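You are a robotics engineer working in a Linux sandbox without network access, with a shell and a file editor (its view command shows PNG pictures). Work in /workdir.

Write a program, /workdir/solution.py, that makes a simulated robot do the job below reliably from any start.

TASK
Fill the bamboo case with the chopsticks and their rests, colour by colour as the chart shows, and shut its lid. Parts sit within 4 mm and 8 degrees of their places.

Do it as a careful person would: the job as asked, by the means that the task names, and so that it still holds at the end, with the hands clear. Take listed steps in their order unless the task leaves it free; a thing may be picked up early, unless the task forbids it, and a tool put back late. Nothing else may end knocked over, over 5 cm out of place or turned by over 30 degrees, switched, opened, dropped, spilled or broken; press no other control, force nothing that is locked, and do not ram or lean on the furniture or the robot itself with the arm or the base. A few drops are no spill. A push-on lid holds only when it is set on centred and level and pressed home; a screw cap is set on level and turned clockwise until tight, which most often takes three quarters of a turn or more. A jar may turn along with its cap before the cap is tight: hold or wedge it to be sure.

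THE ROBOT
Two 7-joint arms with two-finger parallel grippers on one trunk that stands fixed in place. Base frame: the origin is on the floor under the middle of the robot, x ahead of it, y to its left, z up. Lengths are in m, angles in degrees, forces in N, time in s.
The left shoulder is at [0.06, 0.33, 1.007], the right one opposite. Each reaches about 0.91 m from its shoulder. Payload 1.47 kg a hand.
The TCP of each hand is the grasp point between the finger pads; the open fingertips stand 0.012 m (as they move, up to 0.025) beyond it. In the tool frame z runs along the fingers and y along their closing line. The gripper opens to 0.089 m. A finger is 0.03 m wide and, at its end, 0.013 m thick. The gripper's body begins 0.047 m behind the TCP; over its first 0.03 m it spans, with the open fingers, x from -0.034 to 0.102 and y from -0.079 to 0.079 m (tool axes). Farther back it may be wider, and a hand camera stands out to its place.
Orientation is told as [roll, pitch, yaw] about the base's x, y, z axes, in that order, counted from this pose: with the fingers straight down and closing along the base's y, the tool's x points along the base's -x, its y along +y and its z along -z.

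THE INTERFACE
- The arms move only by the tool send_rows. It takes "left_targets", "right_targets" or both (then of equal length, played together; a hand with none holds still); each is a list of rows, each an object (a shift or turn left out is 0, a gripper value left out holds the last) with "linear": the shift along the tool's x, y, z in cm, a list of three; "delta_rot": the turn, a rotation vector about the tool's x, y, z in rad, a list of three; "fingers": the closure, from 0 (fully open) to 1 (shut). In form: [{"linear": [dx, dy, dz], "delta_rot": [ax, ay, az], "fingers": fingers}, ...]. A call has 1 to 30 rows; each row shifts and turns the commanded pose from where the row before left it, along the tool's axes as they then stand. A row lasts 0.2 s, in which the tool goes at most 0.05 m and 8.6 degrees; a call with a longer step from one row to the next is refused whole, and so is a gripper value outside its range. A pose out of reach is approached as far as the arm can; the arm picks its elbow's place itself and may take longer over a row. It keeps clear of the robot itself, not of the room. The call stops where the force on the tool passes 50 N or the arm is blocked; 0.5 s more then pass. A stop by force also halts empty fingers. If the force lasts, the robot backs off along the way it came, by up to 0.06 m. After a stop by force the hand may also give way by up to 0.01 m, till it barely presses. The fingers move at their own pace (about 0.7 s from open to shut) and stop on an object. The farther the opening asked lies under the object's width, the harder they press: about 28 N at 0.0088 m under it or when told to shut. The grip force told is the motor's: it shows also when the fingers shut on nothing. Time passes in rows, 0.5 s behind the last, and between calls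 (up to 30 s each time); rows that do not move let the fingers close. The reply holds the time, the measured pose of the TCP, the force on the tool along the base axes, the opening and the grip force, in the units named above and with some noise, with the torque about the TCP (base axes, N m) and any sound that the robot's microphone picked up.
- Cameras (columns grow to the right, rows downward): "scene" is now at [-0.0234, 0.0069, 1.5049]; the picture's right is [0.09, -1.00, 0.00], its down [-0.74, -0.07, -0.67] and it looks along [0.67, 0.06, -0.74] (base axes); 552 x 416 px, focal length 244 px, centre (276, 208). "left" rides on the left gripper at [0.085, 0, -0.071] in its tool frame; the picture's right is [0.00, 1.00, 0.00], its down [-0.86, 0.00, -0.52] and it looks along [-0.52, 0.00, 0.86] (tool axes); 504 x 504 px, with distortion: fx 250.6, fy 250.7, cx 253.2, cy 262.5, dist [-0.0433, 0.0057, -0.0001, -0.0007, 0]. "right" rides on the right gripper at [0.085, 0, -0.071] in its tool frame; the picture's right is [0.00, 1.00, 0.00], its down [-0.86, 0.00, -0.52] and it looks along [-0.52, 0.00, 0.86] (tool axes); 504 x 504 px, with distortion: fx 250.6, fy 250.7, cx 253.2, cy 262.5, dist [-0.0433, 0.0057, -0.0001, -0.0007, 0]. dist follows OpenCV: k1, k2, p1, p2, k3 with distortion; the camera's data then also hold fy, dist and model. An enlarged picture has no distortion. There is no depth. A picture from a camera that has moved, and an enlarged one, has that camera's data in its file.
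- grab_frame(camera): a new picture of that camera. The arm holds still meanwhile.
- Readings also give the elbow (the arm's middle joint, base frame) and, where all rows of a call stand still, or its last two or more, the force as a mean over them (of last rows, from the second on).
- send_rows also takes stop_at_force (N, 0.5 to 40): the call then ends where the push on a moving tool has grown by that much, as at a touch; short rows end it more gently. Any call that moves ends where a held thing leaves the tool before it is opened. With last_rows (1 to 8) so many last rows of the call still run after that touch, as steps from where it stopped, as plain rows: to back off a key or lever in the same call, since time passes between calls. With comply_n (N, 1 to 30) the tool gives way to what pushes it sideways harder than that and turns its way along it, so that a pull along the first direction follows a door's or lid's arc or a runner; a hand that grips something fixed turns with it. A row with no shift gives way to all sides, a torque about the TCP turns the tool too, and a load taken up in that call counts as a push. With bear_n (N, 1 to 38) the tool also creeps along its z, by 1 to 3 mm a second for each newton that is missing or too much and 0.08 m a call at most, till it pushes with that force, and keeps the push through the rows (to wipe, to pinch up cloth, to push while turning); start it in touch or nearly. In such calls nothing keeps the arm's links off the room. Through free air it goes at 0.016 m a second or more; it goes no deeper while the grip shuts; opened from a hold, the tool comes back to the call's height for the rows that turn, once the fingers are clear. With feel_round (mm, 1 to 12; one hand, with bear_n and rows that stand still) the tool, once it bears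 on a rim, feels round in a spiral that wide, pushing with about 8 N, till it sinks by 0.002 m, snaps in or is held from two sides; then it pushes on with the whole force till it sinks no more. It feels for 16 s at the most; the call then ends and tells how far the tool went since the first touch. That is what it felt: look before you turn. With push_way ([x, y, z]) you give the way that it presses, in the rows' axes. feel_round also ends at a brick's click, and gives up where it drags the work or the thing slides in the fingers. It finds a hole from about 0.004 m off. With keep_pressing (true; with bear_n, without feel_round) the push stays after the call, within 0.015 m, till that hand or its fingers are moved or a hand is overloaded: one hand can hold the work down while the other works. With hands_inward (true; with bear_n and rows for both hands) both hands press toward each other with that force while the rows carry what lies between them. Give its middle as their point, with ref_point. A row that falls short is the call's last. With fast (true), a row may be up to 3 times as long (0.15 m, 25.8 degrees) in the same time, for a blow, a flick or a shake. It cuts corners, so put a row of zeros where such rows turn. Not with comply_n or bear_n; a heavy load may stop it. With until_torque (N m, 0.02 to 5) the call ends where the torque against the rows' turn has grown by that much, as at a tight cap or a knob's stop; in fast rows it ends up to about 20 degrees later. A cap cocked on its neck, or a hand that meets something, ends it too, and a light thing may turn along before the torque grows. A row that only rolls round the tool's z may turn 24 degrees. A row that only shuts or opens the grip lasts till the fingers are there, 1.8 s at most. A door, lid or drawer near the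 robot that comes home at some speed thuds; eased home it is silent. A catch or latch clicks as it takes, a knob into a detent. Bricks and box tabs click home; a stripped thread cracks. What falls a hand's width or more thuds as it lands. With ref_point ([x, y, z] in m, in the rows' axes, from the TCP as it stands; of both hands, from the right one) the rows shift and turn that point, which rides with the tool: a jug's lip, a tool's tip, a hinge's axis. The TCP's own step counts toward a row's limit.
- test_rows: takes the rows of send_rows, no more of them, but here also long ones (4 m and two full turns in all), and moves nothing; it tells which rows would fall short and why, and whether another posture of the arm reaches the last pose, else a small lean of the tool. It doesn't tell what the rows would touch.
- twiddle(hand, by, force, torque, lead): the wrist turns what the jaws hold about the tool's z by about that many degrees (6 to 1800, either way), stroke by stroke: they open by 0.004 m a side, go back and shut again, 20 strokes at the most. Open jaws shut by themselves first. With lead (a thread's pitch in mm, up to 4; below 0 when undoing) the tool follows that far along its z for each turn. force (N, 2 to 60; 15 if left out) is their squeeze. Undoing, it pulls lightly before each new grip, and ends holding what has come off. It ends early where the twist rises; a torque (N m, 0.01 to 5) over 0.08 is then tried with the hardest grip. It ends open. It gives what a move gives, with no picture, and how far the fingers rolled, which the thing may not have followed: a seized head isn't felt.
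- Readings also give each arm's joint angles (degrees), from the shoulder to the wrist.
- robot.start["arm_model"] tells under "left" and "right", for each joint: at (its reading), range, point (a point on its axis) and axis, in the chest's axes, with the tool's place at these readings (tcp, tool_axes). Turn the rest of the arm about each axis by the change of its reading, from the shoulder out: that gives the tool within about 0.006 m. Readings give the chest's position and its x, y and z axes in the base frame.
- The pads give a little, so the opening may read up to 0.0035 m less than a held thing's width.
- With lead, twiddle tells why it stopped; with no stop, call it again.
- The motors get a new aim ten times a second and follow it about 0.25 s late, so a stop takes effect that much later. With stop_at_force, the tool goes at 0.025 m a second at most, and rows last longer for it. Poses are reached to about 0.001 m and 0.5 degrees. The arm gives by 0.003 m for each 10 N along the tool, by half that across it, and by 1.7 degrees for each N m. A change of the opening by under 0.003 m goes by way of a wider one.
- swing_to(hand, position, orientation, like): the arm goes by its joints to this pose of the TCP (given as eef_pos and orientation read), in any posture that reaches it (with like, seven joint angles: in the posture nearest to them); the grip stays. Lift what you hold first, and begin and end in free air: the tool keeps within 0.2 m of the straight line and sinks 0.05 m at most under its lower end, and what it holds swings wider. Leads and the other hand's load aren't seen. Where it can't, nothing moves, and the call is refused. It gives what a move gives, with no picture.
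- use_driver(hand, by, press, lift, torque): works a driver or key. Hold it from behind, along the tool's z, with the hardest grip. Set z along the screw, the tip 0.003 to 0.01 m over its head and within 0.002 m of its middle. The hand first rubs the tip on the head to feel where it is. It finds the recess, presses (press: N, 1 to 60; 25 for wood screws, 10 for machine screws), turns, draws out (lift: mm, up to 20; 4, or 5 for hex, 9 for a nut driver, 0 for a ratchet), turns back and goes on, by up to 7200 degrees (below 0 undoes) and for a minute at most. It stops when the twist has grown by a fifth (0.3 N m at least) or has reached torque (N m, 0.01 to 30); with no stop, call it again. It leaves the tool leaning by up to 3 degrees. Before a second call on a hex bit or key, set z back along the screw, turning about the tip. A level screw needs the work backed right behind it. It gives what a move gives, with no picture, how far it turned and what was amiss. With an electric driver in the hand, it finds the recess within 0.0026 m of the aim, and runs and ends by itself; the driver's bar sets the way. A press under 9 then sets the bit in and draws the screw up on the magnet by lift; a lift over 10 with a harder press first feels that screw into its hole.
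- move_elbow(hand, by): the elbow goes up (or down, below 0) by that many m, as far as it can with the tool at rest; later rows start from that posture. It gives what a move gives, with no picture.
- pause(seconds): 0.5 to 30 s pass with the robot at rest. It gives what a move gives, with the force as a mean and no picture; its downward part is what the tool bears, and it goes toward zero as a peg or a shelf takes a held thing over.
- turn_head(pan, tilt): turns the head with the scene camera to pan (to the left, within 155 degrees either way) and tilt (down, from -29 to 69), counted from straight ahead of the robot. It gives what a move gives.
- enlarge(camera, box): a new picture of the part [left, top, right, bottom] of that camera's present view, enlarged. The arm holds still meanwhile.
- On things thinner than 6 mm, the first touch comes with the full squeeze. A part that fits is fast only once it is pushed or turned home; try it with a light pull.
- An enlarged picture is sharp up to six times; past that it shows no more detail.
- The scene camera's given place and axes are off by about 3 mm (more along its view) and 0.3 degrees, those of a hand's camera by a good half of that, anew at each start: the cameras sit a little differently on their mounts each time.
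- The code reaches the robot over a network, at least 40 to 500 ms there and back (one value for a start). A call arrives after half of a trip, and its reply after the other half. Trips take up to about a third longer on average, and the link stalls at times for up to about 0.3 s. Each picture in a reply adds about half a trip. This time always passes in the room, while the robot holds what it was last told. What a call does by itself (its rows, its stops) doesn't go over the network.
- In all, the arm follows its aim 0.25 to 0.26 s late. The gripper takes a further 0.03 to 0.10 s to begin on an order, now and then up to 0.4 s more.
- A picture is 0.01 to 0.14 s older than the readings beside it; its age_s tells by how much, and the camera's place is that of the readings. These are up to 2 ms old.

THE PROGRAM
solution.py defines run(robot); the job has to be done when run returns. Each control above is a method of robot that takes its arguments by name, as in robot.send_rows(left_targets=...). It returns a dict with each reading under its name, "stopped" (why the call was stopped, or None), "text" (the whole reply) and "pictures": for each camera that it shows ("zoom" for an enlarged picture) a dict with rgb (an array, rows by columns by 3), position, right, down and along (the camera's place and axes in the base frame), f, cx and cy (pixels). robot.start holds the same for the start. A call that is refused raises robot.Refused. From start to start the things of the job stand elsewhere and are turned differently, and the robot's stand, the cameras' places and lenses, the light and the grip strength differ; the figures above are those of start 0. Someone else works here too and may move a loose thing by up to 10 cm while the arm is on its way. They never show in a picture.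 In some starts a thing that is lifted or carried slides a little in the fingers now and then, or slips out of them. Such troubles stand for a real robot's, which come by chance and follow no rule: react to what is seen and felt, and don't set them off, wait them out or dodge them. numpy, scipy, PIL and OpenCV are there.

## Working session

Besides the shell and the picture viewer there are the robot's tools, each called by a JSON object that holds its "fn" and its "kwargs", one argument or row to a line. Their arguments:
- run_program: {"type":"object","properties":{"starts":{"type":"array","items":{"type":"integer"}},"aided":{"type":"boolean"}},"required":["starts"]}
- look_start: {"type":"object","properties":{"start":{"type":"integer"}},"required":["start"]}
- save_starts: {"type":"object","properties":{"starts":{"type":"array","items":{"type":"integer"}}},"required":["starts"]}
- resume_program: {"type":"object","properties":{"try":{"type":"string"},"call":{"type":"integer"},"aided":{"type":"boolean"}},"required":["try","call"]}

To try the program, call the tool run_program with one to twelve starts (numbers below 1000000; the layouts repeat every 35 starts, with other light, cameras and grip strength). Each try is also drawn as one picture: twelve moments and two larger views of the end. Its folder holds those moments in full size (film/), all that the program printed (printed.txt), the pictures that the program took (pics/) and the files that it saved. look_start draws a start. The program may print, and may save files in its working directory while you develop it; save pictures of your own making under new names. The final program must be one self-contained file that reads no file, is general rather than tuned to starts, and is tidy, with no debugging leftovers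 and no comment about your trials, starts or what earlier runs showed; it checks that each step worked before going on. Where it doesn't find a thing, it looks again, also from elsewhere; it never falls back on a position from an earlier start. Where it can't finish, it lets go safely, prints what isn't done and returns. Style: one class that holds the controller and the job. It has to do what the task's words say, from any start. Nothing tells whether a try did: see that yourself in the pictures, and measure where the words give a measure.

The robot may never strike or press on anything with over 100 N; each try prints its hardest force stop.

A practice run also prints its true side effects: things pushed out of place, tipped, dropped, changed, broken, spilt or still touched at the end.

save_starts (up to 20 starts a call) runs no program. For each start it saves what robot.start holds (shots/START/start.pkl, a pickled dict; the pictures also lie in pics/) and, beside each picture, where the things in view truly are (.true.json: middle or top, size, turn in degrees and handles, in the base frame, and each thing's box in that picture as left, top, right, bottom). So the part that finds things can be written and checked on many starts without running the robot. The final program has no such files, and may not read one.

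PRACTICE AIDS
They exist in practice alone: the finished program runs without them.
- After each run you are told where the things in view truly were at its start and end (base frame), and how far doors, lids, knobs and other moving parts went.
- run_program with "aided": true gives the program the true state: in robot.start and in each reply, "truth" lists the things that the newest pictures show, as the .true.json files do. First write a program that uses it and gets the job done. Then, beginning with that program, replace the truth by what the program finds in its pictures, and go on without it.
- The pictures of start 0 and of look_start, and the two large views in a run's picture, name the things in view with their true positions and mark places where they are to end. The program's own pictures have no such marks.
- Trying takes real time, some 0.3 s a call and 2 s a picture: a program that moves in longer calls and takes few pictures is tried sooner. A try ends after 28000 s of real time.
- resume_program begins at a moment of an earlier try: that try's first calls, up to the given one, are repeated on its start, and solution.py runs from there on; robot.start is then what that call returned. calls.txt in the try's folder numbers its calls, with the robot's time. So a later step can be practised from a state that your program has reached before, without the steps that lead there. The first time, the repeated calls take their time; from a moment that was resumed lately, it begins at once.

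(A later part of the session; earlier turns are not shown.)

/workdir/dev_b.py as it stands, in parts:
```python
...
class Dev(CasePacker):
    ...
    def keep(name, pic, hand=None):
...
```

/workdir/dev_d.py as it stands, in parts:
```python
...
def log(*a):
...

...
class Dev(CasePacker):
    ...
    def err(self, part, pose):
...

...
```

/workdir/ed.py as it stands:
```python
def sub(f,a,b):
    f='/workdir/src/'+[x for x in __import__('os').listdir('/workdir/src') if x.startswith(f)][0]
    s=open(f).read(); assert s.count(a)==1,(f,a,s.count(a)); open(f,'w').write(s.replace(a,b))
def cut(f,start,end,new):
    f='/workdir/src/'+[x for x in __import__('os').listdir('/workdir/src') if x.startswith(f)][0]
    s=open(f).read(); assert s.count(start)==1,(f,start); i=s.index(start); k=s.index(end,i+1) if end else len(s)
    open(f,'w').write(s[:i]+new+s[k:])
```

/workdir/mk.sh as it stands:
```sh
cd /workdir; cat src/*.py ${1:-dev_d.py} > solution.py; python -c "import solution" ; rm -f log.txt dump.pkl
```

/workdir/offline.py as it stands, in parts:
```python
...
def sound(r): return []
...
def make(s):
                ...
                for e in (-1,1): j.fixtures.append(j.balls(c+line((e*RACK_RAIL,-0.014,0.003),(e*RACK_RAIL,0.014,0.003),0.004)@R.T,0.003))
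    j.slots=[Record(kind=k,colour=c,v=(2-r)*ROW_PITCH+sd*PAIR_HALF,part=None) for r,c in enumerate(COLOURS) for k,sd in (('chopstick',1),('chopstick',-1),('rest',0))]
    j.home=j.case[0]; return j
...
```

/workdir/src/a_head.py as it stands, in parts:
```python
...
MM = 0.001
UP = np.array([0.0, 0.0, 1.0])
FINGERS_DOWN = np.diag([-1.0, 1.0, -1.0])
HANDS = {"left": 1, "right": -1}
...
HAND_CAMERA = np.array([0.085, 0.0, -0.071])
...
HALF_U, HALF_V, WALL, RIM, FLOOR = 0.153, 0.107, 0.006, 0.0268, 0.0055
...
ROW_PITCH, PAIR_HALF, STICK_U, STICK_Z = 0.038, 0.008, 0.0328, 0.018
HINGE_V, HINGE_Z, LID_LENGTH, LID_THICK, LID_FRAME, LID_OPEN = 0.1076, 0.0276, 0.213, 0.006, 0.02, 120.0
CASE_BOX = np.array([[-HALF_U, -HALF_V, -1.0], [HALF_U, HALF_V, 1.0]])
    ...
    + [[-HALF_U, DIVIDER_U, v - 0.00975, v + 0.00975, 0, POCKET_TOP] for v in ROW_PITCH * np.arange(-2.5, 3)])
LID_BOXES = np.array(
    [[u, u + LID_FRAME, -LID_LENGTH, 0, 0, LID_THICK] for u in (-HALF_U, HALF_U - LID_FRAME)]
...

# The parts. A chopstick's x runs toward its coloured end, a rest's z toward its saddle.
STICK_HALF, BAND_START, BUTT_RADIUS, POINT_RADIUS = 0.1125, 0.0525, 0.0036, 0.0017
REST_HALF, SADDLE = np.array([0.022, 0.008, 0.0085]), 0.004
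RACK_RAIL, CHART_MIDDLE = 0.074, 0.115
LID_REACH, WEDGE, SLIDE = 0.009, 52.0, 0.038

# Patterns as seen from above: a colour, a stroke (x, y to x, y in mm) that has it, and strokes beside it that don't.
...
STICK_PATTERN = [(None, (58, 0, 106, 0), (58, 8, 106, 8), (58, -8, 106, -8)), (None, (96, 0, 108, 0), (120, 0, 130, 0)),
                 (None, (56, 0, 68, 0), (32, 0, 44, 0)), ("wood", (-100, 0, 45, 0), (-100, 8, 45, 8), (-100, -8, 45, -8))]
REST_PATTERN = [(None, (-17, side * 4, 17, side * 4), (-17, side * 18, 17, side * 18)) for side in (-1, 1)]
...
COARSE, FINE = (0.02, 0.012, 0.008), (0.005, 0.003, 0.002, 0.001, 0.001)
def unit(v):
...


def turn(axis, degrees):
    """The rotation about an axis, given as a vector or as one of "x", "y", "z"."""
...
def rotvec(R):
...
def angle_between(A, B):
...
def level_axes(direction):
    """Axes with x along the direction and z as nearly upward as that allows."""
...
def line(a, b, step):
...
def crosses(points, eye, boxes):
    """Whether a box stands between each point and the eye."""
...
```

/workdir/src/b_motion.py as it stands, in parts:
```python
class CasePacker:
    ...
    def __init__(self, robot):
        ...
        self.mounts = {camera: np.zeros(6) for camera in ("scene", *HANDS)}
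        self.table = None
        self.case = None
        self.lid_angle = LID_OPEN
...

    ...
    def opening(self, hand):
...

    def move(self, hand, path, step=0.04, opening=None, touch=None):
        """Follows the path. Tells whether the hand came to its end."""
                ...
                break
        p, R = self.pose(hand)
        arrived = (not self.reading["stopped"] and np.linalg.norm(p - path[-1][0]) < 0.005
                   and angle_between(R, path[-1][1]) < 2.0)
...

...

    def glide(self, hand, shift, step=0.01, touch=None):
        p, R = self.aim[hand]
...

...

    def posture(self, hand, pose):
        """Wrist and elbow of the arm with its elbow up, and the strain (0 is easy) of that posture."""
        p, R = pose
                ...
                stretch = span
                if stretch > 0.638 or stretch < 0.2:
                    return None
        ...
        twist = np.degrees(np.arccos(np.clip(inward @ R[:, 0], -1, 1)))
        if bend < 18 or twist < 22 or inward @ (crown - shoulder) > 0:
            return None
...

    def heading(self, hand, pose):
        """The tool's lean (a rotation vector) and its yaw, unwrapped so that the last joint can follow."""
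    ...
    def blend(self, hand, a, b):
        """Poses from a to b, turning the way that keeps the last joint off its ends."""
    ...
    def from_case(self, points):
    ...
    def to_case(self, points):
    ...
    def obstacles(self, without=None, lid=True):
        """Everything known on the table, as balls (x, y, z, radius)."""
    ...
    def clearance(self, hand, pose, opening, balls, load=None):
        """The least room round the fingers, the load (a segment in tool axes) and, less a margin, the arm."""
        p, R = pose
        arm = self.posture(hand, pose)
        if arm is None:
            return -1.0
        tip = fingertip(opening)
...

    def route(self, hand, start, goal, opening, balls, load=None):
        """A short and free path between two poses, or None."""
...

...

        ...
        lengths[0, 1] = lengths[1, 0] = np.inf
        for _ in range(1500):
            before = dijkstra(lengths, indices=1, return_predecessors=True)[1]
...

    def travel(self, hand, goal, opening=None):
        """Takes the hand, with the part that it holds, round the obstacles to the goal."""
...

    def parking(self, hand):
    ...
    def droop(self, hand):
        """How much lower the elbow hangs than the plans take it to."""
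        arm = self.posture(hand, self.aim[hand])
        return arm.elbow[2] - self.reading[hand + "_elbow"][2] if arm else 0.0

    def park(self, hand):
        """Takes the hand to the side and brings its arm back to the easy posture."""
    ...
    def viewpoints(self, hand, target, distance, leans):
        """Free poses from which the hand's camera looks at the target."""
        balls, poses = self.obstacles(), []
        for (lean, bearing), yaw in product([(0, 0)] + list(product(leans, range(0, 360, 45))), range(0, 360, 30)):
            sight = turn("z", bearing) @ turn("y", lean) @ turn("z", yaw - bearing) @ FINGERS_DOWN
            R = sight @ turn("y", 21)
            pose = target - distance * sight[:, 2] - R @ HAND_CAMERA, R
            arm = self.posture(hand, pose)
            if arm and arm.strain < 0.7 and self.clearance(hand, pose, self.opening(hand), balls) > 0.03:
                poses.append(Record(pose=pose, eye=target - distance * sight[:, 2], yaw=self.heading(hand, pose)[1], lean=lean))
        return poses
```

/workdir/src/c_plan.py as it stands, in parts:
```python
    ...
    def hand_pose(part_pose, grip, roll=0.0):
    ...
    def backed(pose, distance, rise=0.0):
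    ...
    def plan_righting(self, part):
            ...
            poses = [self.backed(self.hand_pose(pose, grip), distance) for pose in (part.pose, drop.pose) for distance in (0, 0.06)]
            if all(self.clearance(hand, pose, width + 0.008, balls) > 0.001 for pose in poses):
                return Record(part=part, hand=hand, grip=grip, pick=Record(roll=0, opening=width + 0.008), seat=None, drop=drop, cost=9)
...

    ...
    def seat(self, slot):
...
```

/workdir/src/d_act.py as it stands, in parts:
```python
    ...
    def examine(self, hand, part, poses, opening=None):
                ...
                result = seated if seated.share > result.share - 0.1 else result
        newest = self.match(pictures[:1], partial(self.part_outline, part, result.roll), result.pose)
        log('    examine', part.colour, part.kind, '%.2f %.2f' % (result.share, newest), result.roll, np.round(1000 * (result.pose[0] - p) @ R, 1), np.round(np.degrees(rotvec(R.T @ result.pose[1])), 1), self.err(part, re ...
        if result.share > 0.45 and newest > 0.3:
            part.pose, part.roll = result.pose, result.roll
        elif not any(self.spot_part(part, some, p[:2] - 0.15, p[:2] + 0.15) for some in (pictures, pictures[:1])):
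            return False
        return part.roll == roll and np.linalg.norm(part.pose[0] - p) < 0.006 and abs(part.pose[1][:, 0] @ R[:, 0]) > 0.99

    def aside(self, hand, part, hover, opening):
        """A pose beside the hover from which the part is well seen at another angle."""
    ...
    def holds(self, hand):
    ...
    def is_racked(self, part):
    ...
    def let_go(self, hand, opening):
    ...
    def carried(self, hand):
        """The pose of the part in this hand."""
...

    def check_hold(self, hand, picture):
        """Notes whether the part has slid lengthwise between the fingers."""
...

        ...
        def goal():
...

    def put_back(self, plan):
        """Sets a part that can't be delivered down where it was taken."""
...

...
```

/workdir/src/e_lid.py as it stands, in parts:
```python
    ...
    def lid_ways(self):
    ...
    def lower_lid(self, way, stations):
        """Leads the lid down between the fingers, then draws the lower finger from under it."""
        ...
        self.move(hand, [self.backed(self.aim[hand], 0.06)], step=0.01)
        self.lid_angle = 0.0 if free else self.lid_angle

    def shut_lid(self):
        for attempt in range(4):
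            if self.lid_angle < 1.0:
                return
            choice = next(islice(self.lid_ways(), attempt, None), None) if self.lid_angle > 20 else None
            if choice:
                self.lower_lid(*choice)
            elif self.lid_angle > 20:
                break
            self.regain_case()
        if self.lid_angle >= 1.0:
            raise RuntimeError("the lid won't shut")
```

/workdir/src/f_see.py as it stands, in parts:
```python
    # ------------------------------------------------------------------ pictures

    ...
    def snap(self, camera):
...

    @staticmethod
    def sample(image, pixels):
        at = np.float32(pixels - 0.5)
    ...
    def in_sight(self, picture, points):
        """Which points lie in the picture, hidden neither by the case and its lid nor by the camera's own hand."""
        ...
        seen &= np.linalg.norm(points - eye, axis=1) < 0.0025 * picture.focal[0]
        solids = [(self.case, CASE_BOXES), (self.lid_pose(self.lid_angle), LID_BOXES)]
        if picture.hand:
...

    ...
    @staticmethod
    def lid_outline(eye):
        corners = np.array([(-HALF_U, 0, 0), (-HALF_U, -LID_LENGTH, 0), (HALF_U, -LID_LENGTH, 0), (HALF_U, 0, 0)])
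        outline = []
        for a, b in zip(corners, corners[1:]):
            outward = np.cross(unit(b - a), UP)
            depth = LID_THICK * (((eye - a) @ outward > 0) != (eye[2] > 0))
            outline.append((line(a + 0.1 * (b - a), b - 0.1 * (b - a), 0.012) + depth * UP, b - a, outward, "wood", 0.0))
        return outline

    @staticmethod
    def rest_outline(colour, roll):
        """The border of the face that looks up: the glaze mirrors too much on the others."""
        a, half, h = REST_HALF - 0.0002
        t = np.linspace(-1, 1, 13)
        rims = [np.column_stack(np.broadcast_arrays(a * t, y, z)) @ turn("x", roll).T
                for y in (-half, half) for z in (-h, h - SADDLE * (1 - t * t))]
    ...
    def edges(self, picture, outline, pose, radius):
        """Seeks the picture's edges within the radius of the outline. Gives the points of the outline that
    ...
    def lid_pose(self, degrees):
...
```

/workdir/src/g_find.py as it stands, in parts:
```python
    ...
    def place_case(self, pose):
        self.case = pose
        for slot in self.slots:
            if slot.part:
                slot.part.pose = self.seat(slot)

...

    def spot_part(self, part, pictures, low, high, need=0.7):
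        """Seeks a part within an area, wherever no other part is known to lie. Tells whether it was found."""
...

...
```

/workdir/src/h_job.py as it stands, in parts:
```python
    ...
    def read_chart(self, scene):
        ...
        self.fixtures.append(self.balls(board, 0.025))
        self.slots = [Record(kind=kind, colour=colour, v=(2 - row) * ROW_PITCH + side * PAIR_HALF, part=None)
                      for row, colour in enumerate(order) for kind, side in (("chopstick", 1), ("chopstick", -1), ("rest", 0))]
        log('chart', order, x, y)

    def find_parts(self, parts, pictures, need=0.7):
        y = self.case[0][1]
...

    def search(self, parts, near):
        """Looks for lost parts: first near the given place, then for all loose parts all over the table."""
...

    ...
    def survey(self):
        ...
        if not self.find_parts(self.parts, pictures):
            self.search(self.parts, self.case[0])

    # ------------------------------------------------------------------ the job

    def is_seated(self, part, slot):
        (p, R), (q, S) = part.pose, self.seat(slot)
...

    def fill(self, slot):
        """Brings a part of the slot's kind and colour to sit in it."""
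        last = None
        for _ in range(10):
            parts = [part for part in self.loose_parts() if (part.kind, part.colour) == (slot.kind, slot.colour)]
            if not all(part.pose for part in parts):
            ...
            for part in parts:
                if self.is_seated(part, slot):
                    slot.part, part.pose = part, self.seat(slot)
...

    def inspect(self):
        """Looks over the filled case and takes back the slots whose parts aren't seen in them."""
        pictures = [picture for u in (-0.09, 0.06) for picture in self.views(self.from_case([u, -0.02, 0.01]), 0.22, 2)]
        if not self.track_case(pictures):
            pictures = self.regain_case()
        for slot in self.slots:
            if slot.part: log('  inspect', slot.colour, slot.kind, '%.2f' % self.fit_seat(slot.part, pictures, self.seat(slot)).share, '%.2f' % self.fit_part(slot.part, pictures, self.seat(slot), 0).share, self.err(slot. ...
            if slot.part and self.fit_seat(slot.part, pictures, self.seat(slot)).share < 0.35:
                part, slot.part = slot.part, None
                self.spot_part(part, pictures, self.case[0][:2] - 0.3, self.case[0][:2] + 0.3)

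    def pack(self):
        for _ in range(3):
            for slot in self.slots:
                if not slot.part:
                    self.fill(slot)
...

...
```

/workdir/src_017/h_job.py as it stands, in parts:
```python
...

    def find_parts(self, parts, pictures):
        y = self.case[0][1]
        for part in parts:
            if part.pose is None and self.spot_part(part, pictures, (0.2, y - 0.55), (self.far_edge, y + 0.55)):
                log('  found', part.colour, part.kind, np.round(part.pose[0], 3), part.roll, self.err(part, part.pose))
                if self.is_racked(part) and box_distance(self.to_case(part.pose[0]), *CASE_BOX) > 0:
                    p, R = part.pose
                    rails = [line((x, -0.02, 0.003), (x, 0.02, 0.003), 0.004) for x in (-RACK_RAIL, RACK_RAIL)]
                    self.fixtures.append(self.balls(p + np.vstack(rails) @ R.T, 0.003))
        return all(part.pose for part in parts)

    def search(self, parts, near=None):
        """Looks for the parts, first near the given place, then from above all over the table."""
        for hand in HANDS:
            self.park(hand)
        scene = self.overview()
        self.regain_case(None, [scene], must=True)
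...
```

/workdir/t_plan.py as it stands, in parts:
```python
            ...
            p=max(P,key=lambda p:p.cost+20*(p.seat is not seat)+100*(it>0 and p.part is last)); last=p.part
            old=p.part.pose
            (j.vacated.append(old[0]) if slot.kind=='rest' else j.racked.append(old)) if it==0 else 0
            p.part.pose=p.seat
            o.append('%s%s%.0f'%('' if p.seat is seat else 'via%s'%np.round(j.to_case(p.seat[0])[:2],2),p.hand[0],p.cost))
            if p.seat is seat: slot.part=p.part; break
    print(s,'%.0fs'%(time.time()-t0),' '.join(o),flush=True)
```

```bash
cd /workdir && python - <<'E'
from ed import *
# ---- constants
cut('a','''LID_BOXES = np.array(''','''
# The parts.''','''LID_BOX = np.array([[-HALF_U, HALF_U, -LID_LENGTH, 0, 0, LID_THICK]])
''')
sub('a','''LID_THICK, LID_FRAME, LID_OPEN = 0.1076, 0.0276, 0.213, 0.006, 0.02, 120.0''','''LID_THICK, LID_OPEN, LID_SHUT = 0.1076, 0.0276, 0.213, 0.006, 120.0, 2.0''')
sub('f','LID_BOXES)]','LID_BOX)]')
# ---- move
cut('a','''        p, R = self.pose(hand)
        arrived = (not''','''    def glide''','''        (p, R), (q, S) = self.pose(hand), path[-1]
        miss = np.linalg.norm(p - q)
        arrived = not self.reading["stopped"] and miss < 0.01 and angle_between(R, S) < 2.5
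        if not arrived and not touch: log('    MOVE FAILED', hand, self.reading['stopped'], np.round(1000 * (p - q), 1), '%.1f' % angle_between(R, S), self.reading[hand + '_joint angles'], self.reading[hand + '_contact_force'])
        if sound(self.reading): log('    SOUND', sound(self.reading))
        trust = 0.5 if arrived and miss < 0.0015 else 1.0
        self.aim[hand] = q + trust * (p - q), S @ cv2.Rodrigues(trust * rotvec(S.T @ R))[0]
        return arrived

    def creep(self, hand, goal, way, touch, stages=(0.028, 0.012)):
        """Nears the goal along a line, in stages, till it touches. Gives the way still to go."""
        p, R = goal
        if all(self.move(hand, [(p + distance * way, R)], step=0.012) for distance in stages):
            self.move(hand, [goal], step=0.004, touch=touch)
        log('    creep', np.round(1000 * (self.pose(hand)[0] - p), 1), self.reading[hand + '_contact_force'], bool(self.reading['stopped']))
        return (self.pose(hand)[0] - p) @ way

''') if 0 else None
cut('b' if 'def move' in open('src/b_motion.py').read() else 'a','''        p, R = self.pose(hand)
        arrived = (not''','''    def glide''','''        (p, R), (q, S) = self.pose(hand), path[-1]
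        miss = np.linalg.norm(p - q)
        arrived = not self.reading["stopped"] and miss < 0.01 and angle_between(R, S) < 2.5
        if not arrived and not touch: log('    MOVE FAILED', hand, self.reading['stopped'], np.round(1000 * (p - q), 1), '%.1f' % angle_between(R, S), self.reading[hand + '_joint angles'], self.reading[hand + '_contact_force'])
        if sound(self.reading): log('    SOUND', sound(self.reading))
        trust = 0.5 if arrived and miss < 0.0015 else 1.0
        self.aim[hand] = q + trust * (p - q), S @ cv2.Rodrigues(trust * rotvec(S.T @ R))[0]
        return arrived

    def creep(self, hand, goal, way, touch, stages=(0.028, 0.012)):
        """Nears the goal along a line, in stages, till it touches. Gives the way still to go."""
        p, R = goal
        if all(self.move(hand, [(p + distance * way, R)], step=0.012) for distance in stages):
            self.move(hand, [goal], step=0.004, touch=touch)
        log('    creep', np.round(1000 * (self.pose(hand)[0] - p), 1), self.reading[hand + '_contact_force'], bool(self.reading['stopped']))
        return (self.pose(hand)[0] - p) @ way

''')
# ---- posture margins
sub('b','''    def posture(self, hand, pose):
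        """Wrist and elbow of the arm with its elbow up, and the strain (0 is easy) of that posture."""''','''    def posture(self, hand, pose, reserve=1):
        """Wrist and elbow of the arm with its elbow up, and the strain (0 is easy) of that posture.
        None where the joints can't do it, or have less left than the reserve that plans keep."""''')
sub('b','if stretch > 0.638 or','if stretch > 0.643 - 0.005 * reserve or')
sub('b','if bend < 18 or twist < 22 or','if bend < 15 + 3 * reserve or twist < 19 + 3 * reserve or')
sub('b','''        arm = self.posture(hand, pose)
        if arm is None:
            return -1.0''','''        arm = self.posture(hand, pose, reserve=0)
        if arm is None:
            return -1.0''')
sub('b','arm = self.posture(hand, self.aim[hand])','arm = self.posture(hand, self.aim[hand], reserve=0)')
sub('c','''            if all(self.clearance(hand, pose, width + 0.008, balls) > 0.001 for pose in poses):''','''            if all(self.posture(hand, pose) and self.clearance(hand, pose, width + 0.008, balls) > 0.001 for pose in poses):''')
# ---- viewpoints not behind the lid
sub('b','''        balls, poses = self.obstacles(), []
''','''        balls, poses, (hinge, lid) = self.obstacles(), [], self.lid_pose(self.lid_angle)
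''')
sub('b','''            pose = target - distance * sight[:, 2] - R @ HAND_CAMERA, R
            arm = self.posture(hand, pose)
            if arm and arm.strain < 0.7 and self.clearance(hand, pose, self.opening(hand), balls) > 0.03:
                poses.append(Record(pose=pose, eye=target - distance * sight[:, 2], yaw=self.heading(hand, pose)[1], lean=lean))
        return poses''','''            eye = target - distance * sight[:, 2]
            pose = eye - R @ HAND_CAMERA, R
            arm = self.posture(hand, pose)
            if arm and arm.strain < 0.7 and self.clearance(hand, pose, self.opening(hand), balls) > 0.03:
                hidden = crosses((around - hinge) @ lid, (eye - hinge) @ lid, LID_BOX).mean()
                poses.append(Record(pose=pose, eye=eye, yaw=self.heading(hand, pose)[1], lean=lean, hidden=hidden))
        return [spot for spot in poses if spot.hidden < min(other.hidden for other in poses) + 0.25]''')
sub('b','''        for (lean, bearing), yaw in product([(0, 0)]''','''        around = target + 0.06 * np.array(list(product((-1, 0, 1), (-1, 0, 1), (0.5,))))
        for (lean, bearing), yaw in product([(0, 0)]''')
E
grep -n "def move\|def creep" src/*.py; python t5.py
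```

```text
src/b_motion.py:49:    def move(self, hand, path, step=0.04, opening=None, touch=None):
src/b_motion.py:68:    def creep(self, hand, goal, way, touch, stages=(0.028, 0.012)):
left [ 0.6  -0.02  0.83] [0.51 0.29 0.81] yaw 179.85805204923253 189.18648618379123 room 6.143271809930126 19.799790022582798 None 1.2 s
[-25. -41. -40. -29. -15.   7.  26.  25.  23.  21.  20.]
left [0.7  0.51 0.83] [0.7  0.31 0.81] yaw 180.13954557453908 171.05558276294073 room 13.03018943382819 19.799790021215834 None 1.1 s
[-17. -42. -41. -30.  -9.  15.  20.]
right [ 0.75 -0.2   0.83] [0.72 0.05 0.81] yaw 180.32013672391932 341.08518859449117 room 41.62265447673533 16.553156911927275 24 0.6 s
left [0.72 0.4  0.83] [0.73 0.17 0.81] yaw 180.31122770683965 161.08266075894008 room 6.395771983168112 19.809682633822483 None 1.2 s
[-20. -42. -42. -36. -20.  -6.  14.  20.  20.  20.]
```

```bash
cd /workdir && python - <<'E'
from ed import *
cut('b','''    def route(self''','''    def travel''','''    def vias(self, hand, poses, wide):
        """Poses round the given ones by which a way might lead: higher, nearer the shoulder, and aside."""
        u, v, _ = self.case[1].T
        for p, R in poses:
            home = unit((self.shoulder[hand] - p) * [1, 1, 0])
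            shifts = [pull * home for pull in (0.0, 0.07, 0.16)]
            shifts += [0.26 * home] + [size * way for size in (0.04, 0.1, 0.2) for way in (u, -u, v, -v)] if wide else []
            turns = [R, poses[0][1], poses[-1][1], turn("z", self.heading(hand, (p, R))[1]) @ FINGERS_DOWN]
            for shift, way, rise, S in product(shifts, (UP, -R[:, 2]), (0.0, 0.05, 0.11, 0.19), turns):
                yield p + rise * way + shift, S

    def route(self, hand, start, goal, opening, balls, load=None, wide=False):
        """A short and free path between two poses, or None. A load is kept well over the table."""
        def room(pose):
            return self.clearance(hand, pose, opening, balls, load)

        def free(a, b):
            path = self.blend(hand, a, b)
            return all(room(pose) >= need for pose in path[2::4] + path[::4] + path[1::2])

        need = max(-0.004, min(0.005 if wide else 0.012, room(start) - 0.002, room(goal) - 0.002))
        direct = self.blend(hand, start, goal)
        if free(start, goal):
            return direct
        nodes, least = [start, goal], np.minimum(start[0], goal[0])
        for via in self.vias(hand, (start, direct[len(direct) // 2], goal), wide):
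            fresh = all(np.linalg.norm(via[0] - q) > 0.025 or angle_between(via[1], S) > 10 for q, S in nodes)
            if fresh and via[0][2] >= least[2] - 0.01 and room(via) >= need + 0.003:
                nodes.append(via)
        places = np.array([np.r_[p, 0.1 * lean, 0.001 * yaw] for p, R in nodes for lean, yaw in [self.heading(hand, (p, R))]])
        overhang = (least[0] - places[:, 0]).clip(0) * (load is not None)
        lengths = cdist(places, places) + 0.02 + overhang + overhang[:, None]
        checked = set()
        lengths[0, 1] = lengths[1, 0] = np.inf
        for _ in range(2000):
            before = dijkstra(lengths, indices=1, return_predecessors=True)[1]
            if before[0] < 0:
                break
            chain = [0]
            while chain[-1] != 1:
                chain.append(before[chain[-1]])
            for i, k in zip(chain, chain[1:]):
                if (i, k) not in checked and not free(nodes[i], nodes[k]):
                    lengths[i, k] = lengths[k, i] = np.inf
                    break
                checked.add((i, k))
            else:
                return [pose for i, k in zip(chain, chain[1:]) for pose in self.blend(hand, nodes[i], nodes[k])]
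        return None if wide else self.route(hand, start, goal, opening, balls, load, wide=True)

''')
E
cat >> t5.py <<'E'
    else: print(np.array([p[0] for p in r[::3]]).round(2).tolist())
E
python t5.py
```

```text
left [ 0.6  -0.02  0.83] [0.51 0.29 0.81] yaw 179.85805204923253 189.18648618379123 room 6.143271809930126 19.799790022582798 None 63.9 s
[-25. -41. -40. -29. -15.   7.  26.  25.  23.  21.  20.]
left [0.7  0.51 0.83] [0.7  0.31 0.81] yaw 180.13954557453908 171.05558276294073 room 13.03018943382819 19.799790021215834 21 7.1 s
[[0.7, 0.52, 0.85], [0.7, 0.54, 0.89], [0.7, 0.56, 0.92], [0.69, 0.5, 0.98], [0.69, 0.45, 0.99], [0.7, 0.4, 0.92], [0.7, 0.34, 0.86]]
right [ 0.75 -0.2   0.83] [0.72 0.05 0.81] yaw 180.32013672391932 341.08518859449117 room 41.62265447673533 16.553156911927275 24 0.4 s
[[0.75, -0.19, 0.83], [0.74, -0.16, 0.84], [0.74, -0.13, 0.85], [0.74, -0.1, 0.86], [0.73, -0.06, 0.87], [0.73, -0.03, 0.85], [0.73, -0.0, 0.84], [0.72, 0.03, 0.82]]
left [0.72 0.4  0.83] [0.73 0.17 0.81] yaw 180.31122770683965 161.08266075894008 room 6.395771983168112 19.809682633822483 22 11.7 s
[[0.73, 0.42, 0.84], [0.74, 0.48, 0.9], [0.75, 0.45, 0.95], [0.76, 0.4, 0.98], [0.76, 0.34, 0.99], [0.75, 0.28, 0.93], [0.74, 0.22, 0.87], [0.73, 0.17, 0.81]]
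```

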